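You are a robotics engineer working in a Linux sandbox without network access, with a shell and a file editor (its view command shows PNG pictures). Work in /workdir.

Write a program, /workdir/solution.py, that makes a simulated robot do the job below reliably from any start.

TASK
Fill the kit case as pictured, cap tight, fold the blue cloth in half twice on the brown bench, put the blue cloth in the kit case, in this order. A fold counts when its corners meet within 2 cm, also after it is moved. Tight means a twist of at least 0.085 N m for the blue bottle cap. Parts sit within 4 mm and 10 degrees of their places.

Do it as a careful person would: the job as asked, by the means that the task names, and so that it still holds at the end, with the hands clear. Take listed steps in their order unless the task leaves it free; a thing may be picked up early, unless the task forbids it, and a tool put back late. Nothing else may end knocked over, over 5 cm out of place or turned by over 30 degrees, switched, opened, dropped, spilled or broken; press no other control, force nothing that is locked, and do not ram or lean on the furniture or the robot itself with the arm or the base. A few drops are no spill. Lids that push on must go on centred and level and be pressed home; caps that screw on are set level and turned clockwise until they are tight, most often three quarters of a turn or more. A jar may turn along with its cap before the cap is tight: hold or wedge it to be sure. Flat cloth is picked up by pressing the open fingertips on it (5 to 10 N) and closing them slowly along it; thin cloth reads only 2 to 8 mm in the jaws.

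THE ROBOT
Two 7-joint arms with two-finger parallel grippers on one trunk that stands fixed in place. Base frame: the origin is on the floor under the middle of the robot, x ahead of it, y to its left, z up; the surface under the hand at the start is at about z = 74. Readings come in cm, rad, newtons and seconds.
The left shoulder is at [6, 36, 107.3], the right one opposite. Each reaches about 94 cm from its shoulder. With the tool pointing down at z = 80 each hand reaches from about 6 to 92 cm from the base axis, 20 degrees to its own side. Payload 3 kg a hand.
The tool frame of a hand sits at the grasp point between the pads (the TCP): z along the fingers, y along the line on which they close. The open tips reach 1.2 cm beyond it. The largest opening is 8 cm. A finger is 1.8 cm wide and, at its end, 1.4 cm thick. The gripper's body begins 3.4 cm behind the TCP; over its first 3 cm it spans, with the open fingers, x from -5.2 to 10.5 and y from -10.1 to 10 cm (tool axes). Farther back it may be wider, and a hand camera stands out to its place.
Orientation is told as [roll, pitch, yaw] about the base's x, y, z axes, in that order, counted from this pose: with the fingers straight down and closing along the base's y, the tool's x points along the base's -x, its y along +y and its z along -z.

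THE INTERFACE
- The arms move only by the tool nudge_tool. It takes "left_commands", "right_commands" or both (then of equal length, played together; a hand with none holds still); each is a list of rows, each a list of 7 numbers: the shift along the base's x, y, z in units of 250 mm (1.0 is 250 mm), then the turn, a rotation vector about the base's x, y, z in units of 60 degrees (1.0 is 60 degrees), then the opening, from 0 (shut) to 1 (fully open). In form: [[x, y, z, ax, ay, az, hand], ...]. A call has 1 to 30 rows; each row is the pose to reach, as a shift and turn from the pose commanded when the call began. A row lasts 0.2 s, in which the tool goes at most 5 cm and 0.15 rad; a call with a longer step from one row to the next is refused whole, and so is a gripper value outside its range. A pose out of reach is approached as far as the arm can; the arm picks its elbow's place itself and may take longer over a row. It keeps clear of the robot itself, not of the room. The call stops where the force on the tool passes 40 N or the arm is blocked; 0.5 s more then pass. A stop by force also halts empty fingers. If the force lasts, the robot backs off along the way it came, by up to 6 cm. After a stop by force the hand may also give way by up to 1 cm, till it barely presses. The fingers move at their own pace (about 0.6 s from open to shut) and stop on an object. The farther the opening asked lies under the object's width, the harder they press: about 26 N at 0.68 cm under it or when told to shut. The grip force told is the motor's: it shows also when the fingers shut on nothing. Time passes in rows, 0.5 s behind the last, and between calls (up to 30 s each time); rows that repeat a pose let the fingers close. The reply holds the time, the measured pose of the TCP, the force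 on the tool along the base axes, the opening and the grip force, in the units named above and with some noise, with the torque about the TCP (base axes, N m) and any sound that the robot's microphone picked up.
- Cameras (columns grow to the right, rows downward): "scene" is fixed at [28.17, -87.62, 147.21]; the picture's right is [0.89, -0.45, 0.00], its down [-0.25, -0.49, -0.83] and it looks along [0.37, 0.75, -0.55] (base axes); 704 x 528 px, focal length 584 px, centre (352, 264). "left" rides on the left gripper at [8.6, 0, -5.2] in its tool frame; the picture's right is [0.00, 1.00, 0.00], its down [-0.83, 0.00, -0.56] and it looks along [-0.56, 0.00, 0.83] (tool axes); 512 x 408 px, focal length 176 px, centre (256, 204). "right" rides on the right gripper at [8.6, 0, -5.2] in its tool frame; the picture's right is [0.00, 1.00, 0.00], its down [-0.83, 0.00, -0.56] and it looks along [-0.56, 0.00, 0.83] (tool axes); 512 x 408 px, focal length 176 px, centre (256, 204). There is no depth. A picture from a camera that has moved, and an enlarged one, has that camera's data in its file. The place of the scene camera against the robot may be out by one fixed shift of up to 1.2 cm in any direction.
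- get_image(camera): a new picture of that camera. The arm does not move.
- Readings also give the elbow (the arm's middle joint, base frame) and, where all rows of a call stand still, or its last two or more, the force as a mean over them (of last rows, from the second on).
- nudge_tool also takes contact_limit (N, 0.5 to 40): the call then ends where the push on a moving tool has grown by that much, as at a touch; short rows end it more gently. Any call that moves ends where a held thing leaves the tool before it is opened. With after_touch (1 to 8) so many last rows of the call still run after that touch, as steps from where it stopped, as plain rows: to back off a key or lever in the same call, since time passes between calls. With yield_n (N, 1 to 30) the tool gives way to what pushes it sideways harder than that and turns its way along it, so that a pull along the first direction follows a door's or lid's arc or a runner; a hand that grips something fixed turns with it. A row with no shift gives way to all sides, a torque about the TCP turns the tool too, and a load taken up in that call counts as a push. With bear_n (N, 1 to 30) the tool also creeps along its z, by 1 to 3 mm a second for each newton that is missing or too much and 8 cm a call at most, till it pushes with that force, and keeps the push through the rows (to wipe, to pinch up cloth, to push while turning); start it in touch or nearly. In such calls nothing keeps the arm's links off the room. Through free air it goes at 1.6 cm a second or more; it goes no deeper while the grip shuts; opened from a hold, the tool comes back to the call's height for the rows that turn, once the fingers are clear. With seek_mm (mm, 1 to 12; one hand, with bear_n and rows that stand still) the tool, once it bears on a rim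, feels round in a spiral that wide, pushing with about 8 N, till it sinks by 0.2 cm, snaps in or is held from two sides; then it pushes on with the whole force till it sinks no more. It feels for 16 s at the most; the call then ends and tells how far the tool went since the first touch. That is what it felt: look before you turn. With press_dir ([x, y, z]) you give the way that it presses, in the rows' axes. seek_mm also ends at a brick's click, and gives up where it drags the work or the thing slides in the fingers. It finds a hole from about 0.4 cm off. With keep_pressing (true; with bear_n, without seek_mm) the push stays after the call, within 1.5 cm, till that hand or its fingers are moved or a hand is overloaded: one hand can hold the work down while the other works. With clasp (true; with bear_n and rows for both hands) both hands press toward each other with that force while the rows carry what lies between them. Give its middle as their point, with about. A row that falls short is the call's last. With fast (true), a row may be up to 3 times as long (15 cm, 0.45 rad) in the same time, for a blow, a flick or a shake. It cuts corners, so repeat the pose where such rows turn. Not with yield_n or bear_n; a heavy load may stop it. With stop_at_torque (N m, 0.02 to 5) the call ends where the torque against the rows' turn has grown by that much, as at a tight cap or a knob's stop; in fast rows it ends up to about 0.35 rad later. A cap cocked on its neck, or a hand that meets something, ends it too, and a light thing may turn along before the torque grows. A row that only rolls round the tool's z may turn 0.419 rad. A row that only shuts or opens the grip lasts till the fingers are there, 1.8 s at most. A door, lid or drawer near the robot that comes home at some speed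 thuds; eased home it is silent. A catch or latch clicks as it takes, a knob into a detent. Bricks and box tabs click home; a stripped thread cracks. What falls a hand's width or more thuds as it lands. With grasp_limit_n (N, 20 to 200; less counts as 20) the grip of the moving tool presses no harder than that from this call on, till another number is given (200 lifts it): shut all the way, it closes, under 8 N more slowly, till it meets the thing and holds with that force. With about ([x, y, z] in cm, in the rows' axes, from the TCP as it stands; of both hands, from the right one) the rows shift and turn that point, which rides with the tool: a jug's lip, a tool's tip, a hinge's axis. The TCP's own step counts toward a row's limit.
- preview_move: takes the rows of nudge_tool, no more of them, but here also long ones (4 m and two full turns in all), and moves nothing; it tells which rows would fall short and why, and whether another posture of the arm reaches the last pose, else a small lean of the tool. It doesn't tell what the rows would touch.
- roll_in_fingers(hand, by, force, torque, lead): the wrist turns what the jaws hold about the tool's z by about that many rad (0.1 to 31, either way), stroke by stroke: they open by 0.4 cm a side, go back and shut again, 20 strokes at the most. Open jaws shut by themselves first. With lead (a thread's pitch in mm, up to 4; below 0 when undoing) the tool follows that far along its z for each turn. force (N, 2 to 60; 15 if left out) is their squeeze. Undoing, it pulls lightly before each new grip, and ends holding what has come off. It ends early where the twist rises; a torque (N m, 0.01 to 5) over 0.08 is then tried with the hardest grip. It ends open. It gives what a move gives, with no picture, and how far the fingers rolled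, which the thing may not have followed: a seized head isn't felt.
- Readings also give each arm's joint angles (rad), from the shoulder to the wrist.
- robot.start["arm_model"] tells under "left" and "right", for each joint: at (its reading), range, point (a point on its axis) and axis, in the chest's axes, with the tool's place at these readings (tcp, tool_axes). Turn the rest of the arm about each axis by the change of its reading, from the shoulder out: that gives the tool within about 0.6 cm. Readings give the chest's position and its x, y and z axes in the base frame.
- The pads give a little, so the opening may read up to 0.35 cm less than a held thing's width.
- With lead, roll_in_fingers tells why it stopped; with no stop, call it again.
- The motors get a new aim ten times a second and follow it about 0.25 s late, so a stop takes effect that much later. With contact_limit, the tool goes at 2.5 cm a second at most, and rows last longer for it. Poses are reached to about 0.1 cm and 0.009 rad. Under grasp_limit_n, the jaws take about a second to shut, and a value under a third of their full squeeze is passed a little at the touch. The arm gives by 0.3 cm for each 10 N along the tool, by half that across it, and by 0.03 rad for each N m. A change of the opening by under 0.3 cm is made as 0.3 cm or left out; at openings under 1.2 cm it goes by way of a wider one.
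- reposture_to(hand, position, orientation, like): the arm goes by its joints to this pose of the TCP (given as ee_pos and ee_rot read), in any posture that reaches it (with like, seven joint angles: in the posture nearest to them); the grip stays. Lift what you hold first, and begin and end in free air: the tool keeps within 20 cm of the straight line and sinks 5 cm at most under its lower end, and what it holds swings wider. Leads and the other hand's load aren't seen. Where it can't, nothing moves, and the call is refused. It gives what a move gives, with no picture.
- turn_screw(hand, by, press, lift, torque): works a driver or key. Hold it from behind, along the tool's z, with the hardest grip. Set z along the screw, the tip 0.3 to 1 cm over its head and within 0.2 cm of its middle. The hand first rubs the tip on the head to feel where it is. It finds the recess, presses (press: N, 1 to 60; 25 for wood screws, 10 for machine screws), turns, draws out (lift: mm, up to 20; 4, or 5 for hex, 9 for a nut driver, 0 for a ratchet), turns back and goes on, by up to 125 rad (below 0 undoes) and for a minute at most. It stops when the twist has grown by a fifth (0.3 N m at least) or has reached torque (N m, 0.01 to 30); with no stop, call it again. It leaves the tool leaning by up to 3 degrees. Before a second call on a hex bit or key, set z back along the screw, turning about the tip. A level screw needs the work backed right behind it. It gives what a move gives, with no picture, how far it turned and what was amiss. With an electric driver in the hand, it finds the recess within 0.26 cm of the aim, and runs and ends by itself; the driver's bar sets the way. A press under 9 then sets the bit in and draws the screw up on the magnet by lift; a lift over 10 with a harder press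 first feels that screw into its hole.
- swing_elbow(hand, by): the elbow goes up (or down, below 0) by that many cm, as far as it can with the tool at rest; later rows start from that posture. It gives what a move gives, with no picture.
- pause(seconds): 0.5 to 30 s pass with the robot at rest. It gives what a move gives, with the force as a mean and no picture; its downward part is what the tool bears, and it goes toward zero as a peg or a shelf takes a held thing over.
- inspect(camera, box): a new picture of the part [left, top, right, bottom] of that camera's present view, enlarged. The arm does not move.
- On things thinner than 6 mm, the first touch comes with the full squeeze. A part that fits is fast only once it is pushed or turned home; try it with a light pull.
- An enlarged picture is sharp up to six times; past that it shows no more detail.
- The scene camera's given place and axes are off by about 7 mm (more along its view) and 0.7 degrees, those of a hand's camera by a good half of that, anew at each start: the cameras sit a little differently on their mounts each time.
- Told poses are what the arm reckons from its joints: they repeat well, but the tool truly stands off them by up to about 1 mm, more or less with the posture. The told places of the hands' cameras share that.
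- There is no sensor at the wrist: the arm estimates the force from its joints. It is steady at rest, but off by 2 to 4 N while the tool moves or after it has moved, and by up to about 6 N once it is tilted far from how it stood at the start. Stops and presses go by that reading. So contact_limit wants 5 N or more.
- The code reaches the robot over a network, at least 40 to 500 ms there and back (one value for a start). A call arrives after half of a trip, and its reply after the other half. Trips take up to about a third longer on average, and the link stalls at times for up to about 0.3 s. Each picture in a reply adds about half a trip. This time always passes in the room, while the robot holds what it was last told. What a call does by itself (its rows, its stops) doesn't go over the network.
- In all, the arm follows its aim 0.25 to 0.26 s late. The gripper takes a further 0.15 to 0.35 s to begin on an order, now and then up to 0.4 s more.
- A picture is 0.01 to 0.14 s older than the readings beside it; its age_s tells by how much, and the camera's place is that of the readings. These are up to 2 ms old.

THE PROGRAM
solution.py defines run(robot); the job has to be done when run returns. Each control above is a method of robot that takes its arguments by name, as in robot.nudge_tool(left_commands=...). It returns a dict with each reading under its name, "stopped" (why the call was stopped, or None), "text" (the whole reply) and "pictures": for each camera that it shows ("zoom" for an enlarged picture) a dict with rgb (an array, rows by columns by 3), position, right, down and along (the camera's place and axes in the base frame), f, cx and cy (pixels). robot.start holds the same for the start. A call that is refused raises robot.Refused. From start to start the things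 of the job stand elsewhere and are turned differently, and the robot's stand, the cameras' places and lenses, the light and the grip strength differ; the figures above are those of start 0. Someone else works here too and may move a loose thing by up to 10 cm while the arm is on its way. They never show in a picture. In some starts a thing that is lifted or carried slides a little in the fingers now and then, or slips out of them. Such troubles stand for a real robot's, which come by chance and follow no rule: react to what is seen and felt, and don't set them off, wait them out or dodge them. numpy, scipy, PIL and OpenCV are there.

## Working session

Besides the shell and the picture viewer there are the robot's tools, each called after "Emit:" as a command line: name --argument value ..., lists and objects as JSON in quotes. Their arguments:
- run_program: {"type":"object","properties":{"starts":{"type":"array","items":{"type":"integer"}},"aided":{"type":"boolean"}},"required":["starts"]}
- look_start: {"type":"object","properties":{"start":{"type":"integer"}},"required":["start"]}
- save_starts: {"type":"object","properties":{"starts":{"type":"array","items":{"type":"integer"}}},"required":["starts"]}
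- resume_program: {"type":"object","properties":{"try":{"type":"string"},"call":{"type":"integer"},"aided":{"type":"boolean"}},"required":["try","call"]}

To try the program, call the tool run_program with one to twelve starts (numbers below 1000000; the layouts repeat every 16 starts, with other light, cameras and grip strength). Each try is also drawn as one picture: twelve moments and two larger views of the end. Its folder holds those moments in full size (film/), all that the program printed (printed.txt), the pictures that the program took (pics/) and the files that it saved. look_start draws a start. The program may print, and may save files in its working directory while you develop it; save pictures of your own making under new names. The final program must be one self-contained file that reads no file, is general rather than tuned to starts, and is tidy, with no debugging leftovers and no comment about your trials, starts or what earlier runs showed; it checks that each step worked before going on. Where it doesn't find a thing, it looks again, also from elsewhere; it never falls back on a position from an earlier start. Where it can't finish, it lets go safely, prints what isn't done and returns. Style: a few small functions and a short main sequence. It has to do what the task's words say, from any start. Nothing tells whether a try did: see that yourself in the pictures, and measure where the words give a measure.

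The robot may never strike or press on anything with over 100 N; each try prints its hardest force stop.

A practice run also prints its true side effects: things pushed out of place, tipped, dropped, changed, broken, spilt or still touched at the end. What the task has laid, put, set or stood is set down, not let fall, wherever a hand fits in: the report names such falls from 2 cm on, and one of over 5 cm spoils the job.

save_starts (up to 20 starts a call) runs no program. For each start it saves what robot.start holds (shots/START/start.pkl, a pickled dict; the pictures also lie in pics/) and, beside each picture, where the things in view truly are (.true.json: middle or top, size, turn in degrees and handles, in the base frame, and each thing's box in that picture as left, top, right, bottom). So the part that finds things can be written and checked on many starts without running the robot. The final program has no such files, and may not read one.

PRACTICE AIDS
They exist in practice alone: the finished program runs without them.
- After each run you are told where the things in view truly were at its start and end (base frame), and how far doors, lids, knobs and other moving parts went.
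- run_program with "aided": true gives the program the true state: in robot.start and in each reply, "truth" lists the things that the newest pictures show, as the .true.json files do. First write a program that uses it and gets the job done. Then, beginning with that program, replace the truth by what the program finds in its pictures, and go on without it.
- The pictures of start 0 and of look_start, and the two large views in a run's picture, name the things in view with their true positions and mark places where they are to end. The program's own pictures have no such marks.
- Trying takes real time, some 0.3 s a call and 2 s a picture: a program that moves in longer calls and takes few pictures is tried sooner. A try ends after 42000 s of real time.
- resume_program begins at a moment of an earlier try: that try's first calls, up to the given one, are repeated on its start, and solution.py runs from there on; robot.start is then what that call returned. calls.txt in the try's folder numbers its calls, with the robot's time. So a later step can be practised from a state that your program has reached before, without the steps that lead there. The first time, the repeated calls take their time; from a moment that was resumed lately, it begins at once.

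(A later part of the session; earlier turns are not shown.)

```bash
cd /workdir; ls; ls src dev; wc -l src/*; cat src/a_head.py src/b_see.py
```

```text
__pycache__
dev
pics
runs
shots
solution.py
src
start0
tmp
dev:
b.sh
col.py
dbc.py
dbg.py
e1.py
e10.py
e11.py
e12.py
e13.py
e14.py
e15.py
e2.py
e3.py
e4.py
e5.py
e6.py
e7.py
e8.py
e9.py
e_cloth_v1.py
e_head.py
f1.py
f2.py
f3.py
f4.py
f5.py
f6.py
film.py
g1.py
g2.py
grid.py
h0.py
h1.py
h2.py
h3.py
l.sh
last.py
lastn.py
lib0.py
logs.sh
multi.py
o1.py
off.py
pp.py
r.sh
r1.py
sh.py
sheet.py
sub.py
t.sh
t1.py
t2.py
t3.py
t4.py
t5.py
ta.py
table.py
v.py
vis.py

src:
a_head.py
b_see.py
c_rig.py
d_kit.py
e_cloth.py
z_main.py
   95 src/a_head.py
  164 src/b_see.py
  121 src/c_rig.py
  390 src/d_kit.py
  194 src/e_cloth.py
   13 src/z_main.py
  977 total
"""Fill the care kit case, fold the blue cloth twice and lay it in the case.

Lengths are in cm and angles in degrees, in the base frame, unless a name says otherwise.
"""
from collections import namedtuple

import cv2
import numpy as np
from scipy.optimize import least_squares
from scipy.spatial.distance import cdist
from scipy.spatial.transform import Rotation

X, Y, Z = np.eye(3)
SIDE = {"left": 1, "right": -1}
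BENCH, FLOOR, RIM = 74.0, 74.4, 77.0  # heights of the bench top and of the case's floor and rim
TIP = 1.2                             # fingertips beyond the tool point
HOVER = 89.0                          # tool height for close looks and for travel


class Failed(Exception):
    """A step could not be done."""


class Slipped(Failed):
    """A step went wrong in a way that a new attempt can mend."""


# ---------------------------------------------------------------- geometry

def unit(v):
    return v / np.linalg.norm(v)


def at(p, z):
    return np.array([p[0], p[1], z], float)


def gap(p, q):
    return np.hypot(p[0] - q[0], p[1] - q[1])


def way(angle):
    return np.array([np.cos(np.radians(angle)), np.sin(np.radians(angle)), 0.0])


def bearing(v):
    return np.degrees(np.arctan2(v[1], v[0]))


def spin(axis, angle):
    return Rotation.from_rotvec(np.radians(angle) * axis)


def facing(yaw):
    """Fingers straight down, the camera looking along way(yaw), the jaws closing across it."""
    return spin(Z, yaw) * spin(Y, 180)


def pitch(direction, angle):
    """The turn that tips what is upright toward this direction."""
    return spin(np.cross(Z, direction), angle)


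def shoulder(hand):
    return np.array([6.0, 36.0 * SIDE[hand], 0.0])


def within_reach(hand, p):
    """The nearest point that is neither too near the shoulder nor too far from it."""
    away = at(p, 0) - shoulder(hand)
    return at(shoulder(hand) + unit(away) * np.clip(np.linalg.norm(away), 30, 82), p[2])


def lathe(*rings):
    """Points on a round body, given as (height, radius) pairs."""
    return np.array([z * Z + r * way(a) for z, r in rings for a in range(0, 360, 10)])


def block(dx, dy, low, high):
    return np.array([(x, y, z) for x in (-dx, dx) for y in (-dy, dy) for z in (low, high)])


# grip: height of the tool point over the foot; shape: the piece of the thing that has the colour.
Thing = namedtuple("Thing", "width height grip colour shape")
THINGS = {
    "bottle": Thing(3.4, 7.2, 4.4, "white", lathe((4.65, 1.78), (5.05, 1.75), (7.25, 0.92))),
    "cap": Thing(2.45, 1.6, 1.45, "navy", lathe((0.0, 1.21), (1.55, 1.26))),
    "pot": Thing(3.9, 4.3, 4.05, "red", lathe((0.1, 1.99), (3.7, 2.0), (4.3, 1.8))),
    "lid": Thing(4.0, 1.0, 1.4, "white", lathe((0.15, 2.06), (1.02, 2.07))),
    "brush": Thing(1.25, 9.4, 6.5, "black", lathe((7.05, 0.59), (8.7, 0.74), (9.25, 0.58))),
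    "foam": Thing(6.0, 2.8, None, "slate", block(2.95, 10.28, 0.4, 2.8)),
}
# Colours along the axis, as (colour, heights), that tell which way a fallen part points.
TAILS = {"bottle": (("white", (0.4, 0.8)), ("blue", (1.8, 2.5, 3.2, 3.9))),
         "brush": (("orange", (0.6, 1.5, 2.5, 3.5, 4.5, 5.2)),)}


# ---------------------------------------------------------------- seeing

RAYS = np.array([way(a)[:2] for a in range(0, 360, 15)]).T


class View:
    """One picture with its camera; colours are taken relative to the gripper's grey."""

    def __init__(self, picture, grey, mount):
        self.f, self.centre = picture["f"], np.array([picture["cx"], picture["cy"]])
        self.told = np.array(picture["position"]), np.array([picture[k] for k in ("right", "down", "along")])
        self.remount(mount)
        rgb = (cv2.GaussianBlur(np.float32(picture["rgb"]), (0, 0), 0.9) + 2) / (grey + 2)
        red, green, blue = np.moveaxis(np.log(rgb), 2, 0)
        self.warm, self.purple = red - blue, red + blue - 2 * green
        self.brown = (self.warm > 0.3) & (abs(self.purple) < 0.13)
        self.light = rgb[..., 1] / (np.median(rgb[self.brown, 1]) if self.brown.mean() > 0.05 else 0.55)
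        self.masks = self.classify()

    def remount(self, mount):
        """Apply a correction (shift, then turn in degrees) given in the camera's own axes."""
        self.eye = self.told[0] + mount[:3] @ self.told[1]
        self.axes = Rotation.from_rotvec(np.radians(mount[3:])).as_matrix() @ self.told[1]

    def pixel(self, points):
        local = (points - self.eye) @ self.axes.T
        return self.centre + self.f * local[..., :2] / np.maximum(local[..., 2:], 1e-3)

    def point(self, pixels, z):
        ray = (pixels - self.centre) / self.f @ self.axes[:2] + self.axes[2]
        return self.eye + ray * (z - self.eye[2]) / np.minimum(ray[..., 2:], -1e-3)

    def sample(self, layer, points):
        """The layer's values at these points; nan outside the picture."""
        u, v = np.moveaxis(np.floor(self.pixel(points)).astype(int), -1, 0)
        inside = (u >= 0) & (v >= 0) & (u < layer.shape[1]) & (v < layer.shape[0])
        return np.where(inside, layer[v * inside, u * inside], np.nan)

    def classify(self):
        warm, purple, light = self.warm, self.purple, self.light
        return {"white": (warm > -0.2) & (warm < 0.27) & (light > 0.9) & (purple < 0.07),
                "black": (warm > -0.3) & (warm < 0.22) & (light < 1.15),
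                "slate": (warm > -0.25) & (warm + 0.2 * light < 0.21),
                "navy": (warm < -0.05) & (purple > 0.04) & (light < 1.1),
                "blue": (warm < -0.15) & (purple > -0.3),
                "orange": (warm > 0.64) & (purple < 0.15),
                "red": (warm > 0.05) & ((purple > 0.22) | (purple > 0.07) & (light > 1.3))}

    def outlines(self, colour):
        """The convex outline of each patch of this colour, as evenly spaced pixels."""
        size = 3 + 2 * int((0.3 if colour == "slate" else 0.1) * self.f / (self.eye[2] - BENCH))
        disc = cv2.getStructuringElement(cv2.MORPH_ELLIPSE, (size, size))
        mask = np.uint8(self.masks[colour])
        mask = cv2.morphologyEx(mask, cv2.MORPH_CLOSE if colour == "red" else cv2.MORPH_OPEN, disc)
        for contour in cv2.findContours(mask, cv2.RETR_LIST, cv2.CHAIN_APPROX_SIMPLE)[0]:
            if cv2.contourArea(contour, oriented=True) < -15:
                hull = cv2.convexHull(contour)[:, 0] + 0.5
                run = np.cumsum(np.linalg.norm(hull - np.roll(hull, 1, 0), axis=1))
                even = np.linspace(0, run[-1], 80, endpoint=False)
                yield np.stack([np.interp(even, run, c, period=run[-1]) for c in hull.T], 1)

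    def grain(self, points):
        """The size of a pixel at these points, in cm."""
        return (points.mean(0) - self.eye) @ self.axes[2] / self.f

    def excess(self, outline, points):
        """How far the outline reaches beyond the points' silhouette, in each direction."""
        return ((outline @ RAYS).max(0) - (self.pixel(points) @ RAYS).max(0)) * self.grain(points)

    def misfit(self, outline, points):
        """How far each point of the outline lies outside the points' silhouette."""
        pixels = self.pixel(points)
        hull = pixels[cv2.convexHull(np.float32(pixels), returnPoints=False)[:, 0]]
        normals = (np.roll(hull, -1, 0) - hull) @ [[0, -1], [1, 0]]
        normals /= np.linalg.norm(normals, axis=1, keepdims=True) + 1e-12
        return (outline @ normals.T - (hull * normals).sum(1)).max(1) * self.grain(points)


# place: the middle of the foot, on the surface; yaw: for a lying part, the way from its foot to its top.
Sighting = namedtuple("Sighting", "error place yaw lying view outline")


def posed(points, place, yaw, lying=False):
    if lying:
        points = spin(Y, 90).apply(points) + points[:, 0].max() * Z
    return spin(Z, yaw).apply(points) + place


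def fit(view, name, outline, level=BENCH, heading=None):
    """The pose that best explains the outline: upright, or lying along the heading."""
    shape, lying, yaw = THINGS[name].shape, heading is not None, heading or 0
    middle = posed(shape, level * Z, yaw, lying).mean(0)
    flat = view.point(outline, middle[2])
    start = at((flat.min(0) + flat.max(0)) / 2 - middle, level)
    if abs(view.excess(outline, posed(shape, start, yaw, lying)).mean()) > 0.15 * THINGS[name].width + 0.2:
        return None
    best = least_squares(lambda p: np.r_[view.misfit(outline, posed(shape, at(p, level), yaw + p[2], lying)),
                                         p[2] * (1 if lying else 0.01)], at(start, 0), loss="soft_l1", f_scale=0.05)
    return Sighting(np.percentile(abs(best.fun), 70), at(best.x, level), yaw + best.x[2], lying, view, outline)


def fit_lying(view, name, outline, level):
    shape, ways = THINGS[name].shape, np.array([way(a) for a in range(0, 360, 2)])
    head = view.point(outline.mean(0), level + shape[:, 0].max())
    votes = np.mean([np.mean([view.sample(view.masks[colour], head + (z - shape[:, 2].mean()) * ways) == 1 for z in heights], 0)
                     for colour, heights in TAILS[name]], 0)
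    return fit(view, name, outline, level, bearing(ways[votes > 0.7].sum(0))) if votes.max() > 0.7 else None


def plausible(name, seen):
    """Does the outline fit, has it bench or cloth around it, and is a blue label there only on the bottle?"""
    view, thing = seen.view, THINGS[name]
    distance = np.linalg.norm(seen.place - view.eye)
    if seen.error > 0.06 + 0.004 * distance + 0.04 * thing.shape[:, 1].max() or distance > 65:
        return False
    if name == "foam" or seen.lying:
        return True
    label = view.sample(view.masks["blue"], seen.place + lathe((2, 1.6), (3, 1.6))) == 1
    spokes = seen.outline - seen.outline.mean(0)
    ring = view.point(seen.outline + spokes * (0.1 + 2.5 / np.linalg.norm(spokes, axis=1, keepdims=True)), BENCH)
    ground = view.sample(view.brown | view.masks["blue"] & (view.light > 0.95), ring) == 1
    return ground.mean() > 0.45 and label.mean() > 0.1 if name == "bottle" else ground.mean() > 0.75


def sightings(view, name, level=BENCH):
    """For each patch that may be the thing, its likeliest pose."""
    for outline in view.outlines(THINGS[name].colour):
        fits = [fit(view, name, outline, level), name in TAILS and fit_lying(view, name, outline, level)]
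        fits = [seen for seen in fits if seen and plausible(name, seen)]
        if fits:
            yield min(fits, key=lambda seen: seen.error + 0.04 * seen.lying)


def spot(view, name, near=None, level=BENCH):
    """The best sighting of the thing in this view, or None."""
    return min(sightings(view, name, level), default=None,
               key=lambda seen: seen.error + (0 if near is None else 0.02 * gap(seen.place, near)))


def ring(view, centre, radius):
    """The middle of the hole with this radius near centre, and how clearly its edge shows."""
    for step in (0.1, 0.02):
        centres = centre + np.array([(x, y, 0) for x in range(-6, 7) for y in range(-6, 7)]) * step
        inner, outer = (np.mean([view.sample(view.light, centres[:, None] + lathe((0, radius + k * d))) for d in (0.03, 0.07, 0.12)], 0)
                        for k in (-1, 1))
        contrast = np.nan_to_num(abs(np.log(outer / inner))).clip(max=0.5).mean(1)
        centre = centres[contrast.argmax()]
    return centre, contrast.max()


def solve_mount(name, seen):
    """The camera correction that makes several sightings of one thing agree, and what misfit is left."""
    def residuals(p):
        mount, place, yaw, stretch, blur = p[:6], at(p[6:8], BENCH), p[8], p[9:11], p[11]
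        points = posed(THINGS[name].shape * (1 + at(stretch, 0)), place, yaw)
        for s in seen:
            s.view.remount(mount)
        misfits = [s.view.misfit(s.outline, points) + blur * s.view.grain(points) for s in seen]
        return np.r_[np.concatenate(misfits), 0.08 * mount, yaw / 100, 2 * stretch]
    start = np.r_[np.zeros(6), seen[0].place[:2], seen[0].yaw, np.zeros(3)]
    best = least_squares(residuals, start, loss="soft_l1", f_scale=0.03)
    return best.x[:6], np.percentile(abs(best.fun), 85)
```

```bash
cd /workdir; cat src/c_rig.py src/d_kit.py
```

```text
# ---------------------------------------------------------------- the robot

class Rig:
    """Moves the hands to poses in the base frame and takes pictures with their cameras."""

    def __init__(self, robot):
        self.robot, self.state = robot, robot.start
        self.aim = {hand: (*self.pose(hand), 8.0) for hand in SIDE}
        self.sounds = ""
        self.mount = {hand: np.zeros(6) for hand in SIDE}
        self.grey = {hand: np.median(robot.start["pictures"][hand]["rgb"][-20:-4, 150:360], (0, 1)) for hand in SIDE}

    def pose(self, hand):
        turn = Rotation.from_euler("xyz", self.state[hand + "_ee_rot"]) * facing(0)
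        return np.array(self.state[hand + "_ee_pos"]), turn

    def yaw(self, hand):
        """The hand's yaw, within the turn that its wrist has."""
        return (bearing(self.aim[hand][1].apply(Y)) + 130) % 360 - 220

    def width(self, hand):
        return self.state[hand + "_width"]

    def sync(self, hand):
        """Take the measured pose as the commanded one; true while the hand presses on nothing."""
        self.aim[hand] = (*self.pose(hand), self.aim[hand][2])

    def move(self, paths, step=4.5, turn=0.14, rows=1, hold=0, **options):
        """Lead each hand through its (position, rotation, opening) points; None keeps a value. Tells of a stop."""
        tracks = {hand: [self.aim[hand]] for hand in paths}
        for points in zip(*paths.values()):
            legs = [(t[-1], [a if b is None else b for a, b in zip(t[-1], point)])
                    for t, point in zip(tracks.values(), points)]
            count = int(np.ceil(max(max(rows, np.linalg.norm(b[0] - a[0]) / step, (b[1] * a[1].inv()).magnitude() / turn)
                                    for a, b in legs)))
            for track, (a, b) in zip(tracks.values(), legs):
                swing = (b[1] * a[1].inv()).as_rotvec()
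                track += [(a[0] + k * (b[0] - a[0]), Rotation.from_rotvec(k * swing) * a[1], a[2] + k * (b[2] - a[2]))
                          for k in np.arange(1, count + 1) / count]
        tracks = {hand: track[1:] + track[-1:] * hold for hand, track in tracks.items()}
        for first in range(0, max(map(len, tracks.values())), 30):
            stopped = self.play({hand: track[first:first + 30] for hand, track in tracks.items()}, options)
            if stopped:
                return stopped
        return ""

    def play(self, tracks, options):
        commands = {}
        for hand, track in tracks.items():
            origin, turned, _ = self.aim[hand]
            commands[hand + "_commands"] = [
                np.r_[(p - origin) / 25, (r * turned.inv()).as_rotvec() * 3 / np.pi, np.clip(o / 8, 0, 1)].tolist()
                for p, r, o in track]
            self.aim[hand] = track[-1]
        self.state = self.robot.nudge_tool(**commands, **options)
        self.sounds += "".join(line for line in self.state["text"].splitlines() if line.startswith("heard"))
        short = "out of reach" in self.state["text"] and any(np.linalg.norm(self.pose(h)[0] - self.aim[h][0]) > 0.7 for h in tracks)
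        if self.state["stopped"] or "out of reach" in self.state["text"]:
            for hand in tracks:
                self.sync(hand)
        return self.state["stopped"] or ("out of reach" if short else "")

    def go(self, hand, position=None, rotation=None, opening=None, **options):
        return self.move({hand: [(position, rotation, opening)]}, **options)

    def travel(self, hand, position, yaw, opening=None):
        """Through free air: up first, then across, then down."""
        self.sync(hand)
        start = self.aim[hand][0]
        high = max(start[2], position[2])
        self.move({hand: [(at(start, max(start[2], min(high, HOVER))), None, None),
                          (within_reach(hand, at((start + position) / 2, high)), facing((self.yaw(hand) + yaw) / 2), None),
                          (at(position, max(position[2], min(high, HOVER + 4))), facing(yaw), opening),
                          (position, None, None)]}, step=3.5)

    def settle(self, hand, position, rotation):
        """Take out what the last move left of the way to this pose."""
        for _ in range(3):
            self.sync(hand)
            if np.linalg.norm(self.aim[hand][0] - position) < 0.04 or self.go(hand, position, rotation, step=1):
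                break

    def withdraw(self):
        """Open the fingers a little and lift both hands clear."""
        for hand in SIDE:
            self.sync(hand)
            position = self.aim[hand][0]
            if position[2] < HOVER:
                self.go(hand, opening=min(8, self.width(hand) + 1.5))
                self.go(hand, at(position, HOVER), step=2)

    def park(self, hand):
        rest = at(shoulder(hand) + 30 * X + 23 * SIDE[hand] * Y, 100)
        if gap(rest, self.aim[hand][0]) > 1:
            self.travel(hand, rest, 0, 8)

    def look(self, hand, target=None, half=7.0):
        """An enlarged picture: around the target, or else of all that lies short of the fingers."""
        box = [96, 0, 416, 255]
        if target is not None:
            position, rotation = self.pose(hand)
            ray = rotation.inv().apply(target - position) - (8.6, 0, -5.2)
            u, v, w = 176 * np.array([ray[1], ray @ (-0.83, 0, -0.56), half]) / max(ray @ (-0.56, 0, 0.83), 5)
            w = np.clip(w, 43, 255)
            u, v = np.clip(256 + u, w, 512 - w), np.clip(204 + v, 0.797 * w, 408 - 0.797 * w)
            box = [int(u - w), int(v - 0.797 * w), int(u + w), int(v + 0.797 * w)]
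        return View(self.robot.inspect(camera=hand, box=box)["pictures"]["zoom"], self.grey[hand], self.mount[hand])

    def calibrate(self, hand, name, place, stations):
        """Find how the hand's camera really sits by looking at one thing from stations (yaw, ahead, height)."""
        seen = []
        for yaw, ahead, z in stations:
            self.travel(hand, within_reach(hand, at(place + ahead * way(yaw), z)), yaw, 8)
            seen.append(spot(self.look(hand, None if name == "foam" else place + 2 * Z), name, place))
        seen = [s for s in seen if s and not s.lying]
        mount, misfit = solve_mount(name, seen) if len(seen) > 3 else (None, np.inf)
        if misfit < 0.15:
            self.mount[hand] = mount
        return misfit < 0.15


# ---------------------------------------------------------------- finding the parts

PARTS = ("bottle", "cap", "pot", "lid", "brush")
HOLES = {"bottle": 6.45, "pot": -0.5, "brush": -6.95}  # along the foam strip, from its middle
REACH = 76.0                                           # from the shoulder, with the fingers down
FEELERS = ((0, 0), (0.13, 0), (-0.13, 0), (0, 0.12), (0, -0.12), (0.27, 0), (-0.27, 0), (0.14, 0.13), (-0.14, 0.13),
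           (0.14, -0.13), (-0.14, -0.13), (0.42, 0), (-0.42, 0), (0, 0.26), (0, -0.26), (0.58, 0), (-0.58, 0))


def box_gap(points, centre, yaw, back, front, half):
    """Signed distances from a rectangle that stands at centre and is turned by yaw."""
    along, across = (points - centre) @ way(yaw), (points - centre) @ way(yaw + 90)
    out = np.array([np.maximum(-back - along, along - front), abs(across) - half])
    return np.linalg.norm(np.maximum(out, 0), axis=0) + np.minimum(out.max(0), 0)


class Bench:
    """What has been seen on the bench."""

    def __init__(self, rig):
        self.rig = rig
        self.foam = None                 # latest sighting of the case's foam strip
        self.loose = dict.fromkeys(PARTS)  # places of the parts that are not yet in the case
        self.packed = {}                 # places of those that are
        self.stand = None                # place of the brush's block
        self.blocked = []                # (place, yaw) with which the hand met something
        self.tall = np.empty((0, 3))     # points covered by the leaflet and other big pale things
        self.bare = np.empty((0, 3))     # points with bare bench all around

    def find_case(self):
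        for x, y in ((46, -32), (62, -32), (32, -32), (46, -12), (46, -50), (54, -25)):
            self.rig.travel("right", at((x, y), 104), 0, 8)
            self.foam = spot(self.rig.look("right"), "foam")
            if self.foam:
                return
        raise Failed("the kit case is not in sight")

    def measure_case(self):
        """Look at the foam strip from straight above."""
        for _ in range(4):
            before = self.foam
            self.rig.travel("right", at(before.place + 8 * way(before.yaw), 91), before.yaw)
            self.foam = spot(self.rig.look("right"), "foam", before.place)
            if not self.foam:
                self.find_case()
            elif gap(self.foam.place, before.place) < 1:
                return
        raise Failed("the holes in the case cannot be made out")

    def hole(self, name):
        return self.foam.place + HOLES[name] * way(self.foam.yaw + 90) + THINGS["foam"].height * Z

    def survey(self, hand, x, y):
        """Look down from a point given relative to the foam strip, and note what is there."""
        self.rig.travel(hand, within_reach(hand, at(self.foam.place + (x, y, 0), 104)), 0, 8)
        view, found = self.rig.look(hand), {}
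        for name in self.loose:
            taken = [*found.values(), *self.packed.values()]
            fresh = [s for s in sightings(view, name) if all(gap(s.place, p) > 2.5 for p in taken)]
            if fresh:
                found[name] = min(fresh, key=lambda s: s.error).place
        self.loose.update(found)
        if hand == "left":
            grid = np.stack(np.meshgrid(np.arange(15, 100.0), np.arange(-10, 70.0), BENCH, indexing="ij"), -1)[:, :, 0]
            pale = np.uint8(view.sample(abs(view.warm) < 0.25, grid) == 1)
            brown = np.uint8(view.sample(view.brown, grid) == 1)
            self.tall = np.r_[self.tall, grid[cv2.morphologyEx(pale, cv2.MORPH_OPEN, np.ones((9, 9))) > 0]]
            self.bare = np.r_[self.bare, grid[cv2.erode(brown, np.ones((7, 7)), borderValue=0) > 0]]
        return found

    def search(self, name):
        for hand, x, y in (("left", -12, 58), ("left", 6, 58), ("left", -19, 42), ("left", -5, 36), ("left", -3, 72),
                           ("left", 14, 48), ("right", -14, 28), ("right", -12, 0), ("right", 2, 14), ("right", 2, -12)):
            self.rig.park("left" if hand == "right" else "right")
            if name in self.survey(hand, x, y):
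                return self.loose[name]
        raise Failed(f"the {name} is not in sight")

    def obstacles(self, name):
        """(points, radius, height) of everything but the named part."""
        things = [(p, THINGS[k].width / 2, THINGS[k].height + 0.5) for k, p in {**self.loose, **self.packed}.items()
                  if k != name and p is not None]
        case = posed(np.array([(x, y, 0.0) for x in np.linspace(-22, 1.5, 9) for y in np.linspace(-9, 9, 7)]),
                     self.foam.place, self.foam.yaw)
        return things + [(self.stand, 3.2, 2.5), (case, 2.3, RIM - BENCH), (self.tall, 0, 30)]

    def room(self, name, place, yaw):
        """The least gap between a hand that holds the part here and the things around."""
        thing, gaps = THINGS[name], [2.5]
        for points, radius, height in self.obstacles(name):
            boxes = [(1.2, 1.2, thing.width / 2 + 3.4)] * (height > thing.grip - 1.5)
            boxes += [(3.5, 3.5, 10.1), (10.5, 0, 3)] * (height > thing.grip + 3)
            gaps += [np.min(box_gap(points, place, yaw, *box), initial=9) - radius for box in boxes]
        return min(gaps)

    def best_yaw(self, hand, name, place, choices=range(-120, 106, 15)):
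        liked = 0 if hand == "left" else 60
        return max(choices, key=lambda yaw: self.room(name, place, yaw) - abs(yaw - liked) / 200
                   - 3 * sum(gap(p, place) < 2 and abs(y - yaw) < 20 for p, y in self.blocked))

    def free_place(self, name, hands, margin, reach=REACH):
        """A bare spot that these hands reach, if possible with this margin to things and to the bench's edge."""
        spots = np.unique(self.bare, axis=0)
        if not len(spots):
            raise Failed(f"there is no room to set the {name} down")
        free = [cdist(spots, np.atleast_2d(points)).min(1, initial=99) - radius for points, radius, _ in self.obstacles(name)]
        merit = np.min(free, 0).clip(max=margin) + 0.2 * (spots[:, 0] - spots[:, 0].min()).clip(max=9)
        for hand in hands:
            away = np.linalg.norm((spots - shoulder(hand))[:, :2], axis=1)
            merit -= 5 * (away - reach + 1).clip(0) + (REACH + 29 - reach - away).clip(0) + away / 100
        return spots[merit.argmax()]

    def clear_height(self, name, place):
        """How high the carried part's foot has to be here, for the part and the hand to pass."""
        thing, heights = THINGS[name], [1.0]
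        for points, radius, height in self.obstacles(name)[:-1]:
            away = cdist([place[:2]], np.atleast_2d(points)[:, :2]).min() - radius
            if away < 13:
                heights.append(height + 1 - (0 if away < thing.width / 2 + 4 else thing.grip + 3.2))
        return BENCH + max(heights)

    def locate(self, hand, name):
        """Hover over the part and measure it; gives the sighting and the yaw to take it with, or None."""
        place, level, yaw = self.loose[name], BENCH, self.best_yaw(hand, name, self.loose[name])
        middle, swings = place + 0.6 * THINGS[name].height * Z, [0, -70, 70]
        for _ in range(6):
            if name == "brush" and gap(place, self.stand) < 2:
                level = BENCH + 0.5
            self.rig.travel(hand, within_reach(hand, at(middle + 3 * way(yaw), HOVER)), np.clip(yaw + swings[0], -150, 105), 8)
            view = self.rig.look(hand, middle, 12 if swings[0] else 8)
            seen = spot(view, name, place, level)
            if not seen:
                swings.pop(0)
                if swings:
                    continue
                break
            self.loose[name], moved, place = seen.place, gap(seen.place, place), seen.place
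            middle = place + 0.6 * THINGS[name].height * (way(seen.yaw) if seen.lying else Z)
            yaw = (seen.yaw + 90) % 180 - 90 if seen.lying else self.best_yaw(hand, name, place)
            if moved < 1.5:
                on_cloth = np.mean(view.sample(view.masks["blue"], place + lathe((0, 3))) == 1) > 0.4
                return seen._replace(place=place + 0.15 * on_cloth * Z), yaw
        self.loose[name] = None
        return None


# ---------------------------------------------------------------- handling the parts

def holds(rig, hand, name):
    return abs(rig.width(hand) - THINGS[name].width) < 0.45


def keep(rig, hand, name):
    if not holds(rig, hand, name) or "left the tool" in (rig.state["stopped"] or ""):
        raise Slipped(f"the {name} is not in the fingers")


def lower(rig, hand, z):
    """Go straight down to z or till something is touched; gives the height reached."""
    rig.go(hand, at(rig.aim[hand][0], z), step=0.25, contact_limit=6)
    return rig.pose(hand)[0][2]


def grasp(bench, hand, name, seen, yaw):
    """Shut the fingers on the part; gives its foot relative to the tool, in tool axes."""
    rig, thing = bench.rig, THINGS[name]
    goal = seen.place + (thing.grip * way(seen.yaw) + max(thing.width / 2, 1.35) * Z if seen.lying else thing.grip * Z)
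    rig.travel(hand, at(goal, HOVER - 2), yaw, thing.width + 2)
    if rig.go(hand, goal + 0.2 * Z, contact_limit=8):
        bench.blocked.append((seen.place, yaw))
        raise Slipped(f"the hand cannot get at the {name}")
    rig.settle(hand, goal, facing(yaw))
    rig.go(hand, opening=0)
    keep(rig, hand, name)
    position, rotation = rig.pose(hand)
    return rotation.inv().apply(seen.place - position) * (1, 0, 1)


def carry(bench, hand, name, foot, place, yaw):
    """Carry the held part, no higher than the things on the way ask for, till its foot is just over the place."""
    rig, goal = bench.rig, place - facing(yaw).apply(foot) + 0.6 * Z
    start, count = rig.aim[hand][0], 2 + int(gap(goal, rig.aim[hand][0]) / 2 + abs(yaw - rig.yaw(hand)) / 60)
    points, yaws = np.linspace(start, goal, count), np.linspace(rig.yaw(hand), yaw, count)
    heights = np.array([bench.clear_height(name, p) + foot[2] for p in points])
    heights[-1] = max(heights[-1], goal[2] + 0.5)
    points[:, 2] = [(heights - 1.5 * abs(np.arange(count) - k)).max() for k in range(count)]
    lift = [(p, None, 0) for p in (start + 0.4 * Z, points[0])]
    rig.move({hand: lift + [(p, facing(y), 0) for p, y in zip(points, yaws)]}, step=2.6)
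    keep(rig, hand, name)
    if not rig.go(hand, goal, contact_limit=8):
        rig.settle(hand, goal, facing(yaw))
    keep(rig, hand, name)


def let_go(rig, hand, name):
    """Open gently, back out along the fingers and rise."""
    width = THINGS[name].width
    rig.move({hand: [(None, None, width + more) for more in (-0.2, 0.3, 0.8, 1.5, 2)]})
    rig.sync(hand)
    clear = rig.aim[hand][0] - 5 * rig.aim[hand][1].apply(Z)
    rig.move({hand: [(clear, None, None), (at(clear, HOVER), None, None)]}, step=2)


def pass_over(bench, name, seen, yaw):
    """The left hand stands the part where the right hand reaches it."""
    rig, place = bench.rig, bench.free_place(name, SIDE, 8)
    foot = grasp(bench, "left", name, seen, yaw)
    carry(bench, "left", name, foot, place, bench.best_yaw("left", name, place))
    lower(rig, "left", BENCH + foot[2] - 0.5)
    keep(rig, "left", name)
    let_go(rig, "left", name)
    bench.loose[name] = place


def stand_up(bench, hand, name, seen, yaw):
    """Lay a fallen part in a clear spot, grip it aslant and swing it upright."""
    rig, thing = bench.rig, THINGS[name]
    place = bench.free_place(name, [hand], 14, reach=64)
    heading = bearing(place - shoulder(hand)) - 90
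    backward = way(yaw) @ way(seen.yaw) < 0
    below = grasp(bench, hand, name, seen, yaw) * Z
    carry(bench, hand, name, below, place, heading + 180 * backward)
    lower(rig, hand, BENCH + below[2] - 0.1)
    rig.go(hand, opening=thing.width + 0.8, rows=3)
    along, grip = way(heading), place + max(thing.width / 2, 1.6) * Z
    if backward:
        rig.travel(hand, grip + 5 * Z, heading + 180, thing.width + 3)
        rig.travel(hand, grip + 5 * Z, heading)
    slant, upright = pitch(along, 45) * facing(heading), pitch(along, -45) * facing(heading)
    rig.move({hand: [(grip + 0.2 * Z, None, None), (grip + 0.2 * Z, slant, None)]}, step=1)
    rig.settle(hand, grip, slant)
    rig.go(hand, opening=0)
    rig.move({hand: [(grip + 1.5 * Z, slant, 0), (grip + thing.grip * Z, facing(heading), 0),
                     (grip + thing.grip * Z, upright, 0)]}, step=1.5)
    keep(rig, hand, name)
    lower(rig, hand, BENCH + thing.grip - 1.5)
    let_go(rig, hand, name)
    bench.loose[name] = place


def fetch(bench, name):
    """Get the part upright into the right hand; gives its foot in tool axes."""
    fallen = False
    for _ in range(8):
        place = bench.search(name) if bench.loose[name] is None else bench.loose[name]
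        reach = REACH + 4 * (gap(place, shoulder("left")) < 31)
        use_left = gap(place, shoulder("right")) > reach or fallen and 31 < gap(place, shoulder("left")) < REACH - 6
        hand, other = ("left", "right") if use_left else ("right", "left")
        bench.rig.park(other)
        seen, yaw = bench.locate(hand, name) or (None, None)
        if seen is None:
            continue
        if seen.lying and (use_left or fallen):
            stand_up(bench, hand, name, seen, yaw)
        elif use_left:
            pass_over(bench, name, seen, yaw)
        elif not seen.lying and gap(seen.place, shoulder(hand)) < reach + 1:
            return grasp(bench, hand, name, seen, yaw)
        fallen = seen.lying and not (use_left or fallen)
    raise Failed(f"the {name} could not be picked up")


def unload(rig):
    """Draw back from a press till the hand barely touches."""
    rig.go("right", rig.aim["right"][0] + 0.033 * max(rig.state["right_contact_force"][2], 0) * Z)
    rig.sync("right")


def seat(bench, name, foot, place, depth):
    """Set the held part into or onto what is at place, feeling around till it sinks by about depth."""
    rig, yaw, touches = bench.rig, bench.foam.yaw + 90, []
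    carry(bench, "right", name, foot, place, yaw)
    middle = place - facing(yaw).apply(foot)
    for along, across in FEELERS:
        point = middle + along * way(yaw) + across * way(yaw + 90)
        if touches:
            rig.go("right", rig.aim["right"][0] + 0.5 * Z)
            rig.settle("right", at(point, max(touches)[0] + 0.3), facing(yaw))
        touches.append((lower(rig, "right", middle[2] - depth - 0.5), *point[:2]))
        keep(rig, "right", name)
        if min(touches)[0] < max(middle[2], max(touches)[0]) - 0.6 * depth:
            break
    else:
        set_aside(bench, name, foot)
    if min(touches) != touches[-1]:
        rig.go("right", rig.aim["right"][0] + 0.5 * Z)
        rig.settle("right", at(min(touches)[1:], max(touches)[0] + 0.3), facing(yaw))
        lower(rig, "right", min(touches)[0] - 0.4)


def set_aside(bench, name, foot):
    """Stand a part that will not go home on the bench, to be taken afresh."""
    place = bench.free_place(name, SIDE, 8)
    carry(bench, "right", name, foot, place + Z, bench.best_yaw("right", name, place))
    lower(bench.rig, "right", BENCH + foot[2] - 0.5)
    let_go(bench.rig, "right", name)
    raise Slipped(f"the {name} does not go home")


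def insert(bench, name, foot):
    """Stand the bottle, the pot or the brush in its hole."""
    rig, hole = bench.rig, bench.hole(name)
    seat(bench, name, foot, hole, hole[2] - FLOOR)
    position, rotation = rig.pose("right")
    let_go(rig, "right", name)
    bench.measure_case()
    if gap(hole, bench.hole(name)) > 1.5:
        raise Slipped(f"the {name} is not in its hole")
    bench.packed[name] = at((position + rotation.apply(foot) + bench.hole(name)) / 2, FLOOR)


def tight(rig):
    """Does the pressed cap resist a short turn with well over the twist asked for?"""
    return "torque" in rig.go("right", None, spin(Z, -6) * rig.aim["right"][1], rows=3, bear_n=22, stop_at_torque=0.13)


def screw_on(bench, name, foot):
    """Turn the cap home in strokes, pressing down so that the bottle does not turn along."""
    rig = bench.rig
    seat(bench, name, foot, bench.packed["bottle"] + THINGS["bottle"].height * Z, 0.9)
    start = at(rig.pose("right")[0], FLOOR + THINGS["bottle"].height + 0.4)
    for stroke in range(7):
        if stroke:
            rig.move({"right": [(None, facing(yaw), 4) for yaw in (-15, 90)]}, turn=0.145)
            rig.settle("right", start - min(0.15 * stroke, 0.4) * Z, facing(90))
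            rig.go("right", opening=0)
        rig.move({"right": [(None, facing(yaw), 0) for yaw in (90, 90, 90, 90, -15, -120)]}, turn=0.145, bear_n=20)
        keep(rig, "right", name)
        done = stroke >= 2 and tight(rig) and tight(rig)
        unload(rig)
        if done:
            return let_go(rig, "right", name)
        rig.go("right", opening=4)
    raise Failed("the cap is not tight")


def press_on(bench, name, foot):
    """Press the lid onto the pot till it clicks."""
    rig = bench.rig
    rig.sounds = ""
    seat(bench, name, foot, bench.packed["pot"] + THINGS["pot"].height * Z, 0.55)
    for force in (28, 30, None):
        if "snap" in rig.sounds or "click" in rig.sounds:
            return let_go(rig, "right", name)
        if force:
            rig.go("right", rows=12, bear_n=force)
            unload(rig)
    set_aside(bench, name, foot)


def pack(bench, name, finish):
    """Fetch a part and put it home; after a slip, find it again and start over."""
    for _ in range(6):
        try:
            finish(bench, name, fetch(bench, name))
            del bench.loose[name]
            return
        except Slipped as trouble:
            print(f"Trying again: {trouble}.")
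            bench.rig.withdraw()
            bench.loose[name] = None
    raise Failed(f"the {name} is not in its place")


def look_around(rig):
    """Find the case and the parts, and true up both hand cameras on them."""
    bench = Bench(rig)
    rig.park("left")
    for _ in range(3):
        bench.find_case()
        if rig.calibrate("right", "foam", bench.foam.place, ((-90, 4, 100), (-90, 0, 89), (0, 8, 90), (90, 0, 89), (90, 4, 100))):
            break
    bench.measure_case()
    rig.park("right")
    for _ in range(3):
        bench.survey("left", 6, 58)
        if rig.calibrate("left", "pot", bench.search("pot"), ((-45, -3, 97), (-90, 1, 91), (0, -6, 91), (90, 1, 91), (0, 6, 91))):
            break
    bench.stand = bench.search("brush")
    for name in PARTS:
        if bench.loose[name] is None:
            bench.search(name)
    return bench


def fill_case(bench):
    for name, finish in zip(PARTS, (insert, screw_on, insert, press_on, insert)):
        pack(bench, name, finish)
```

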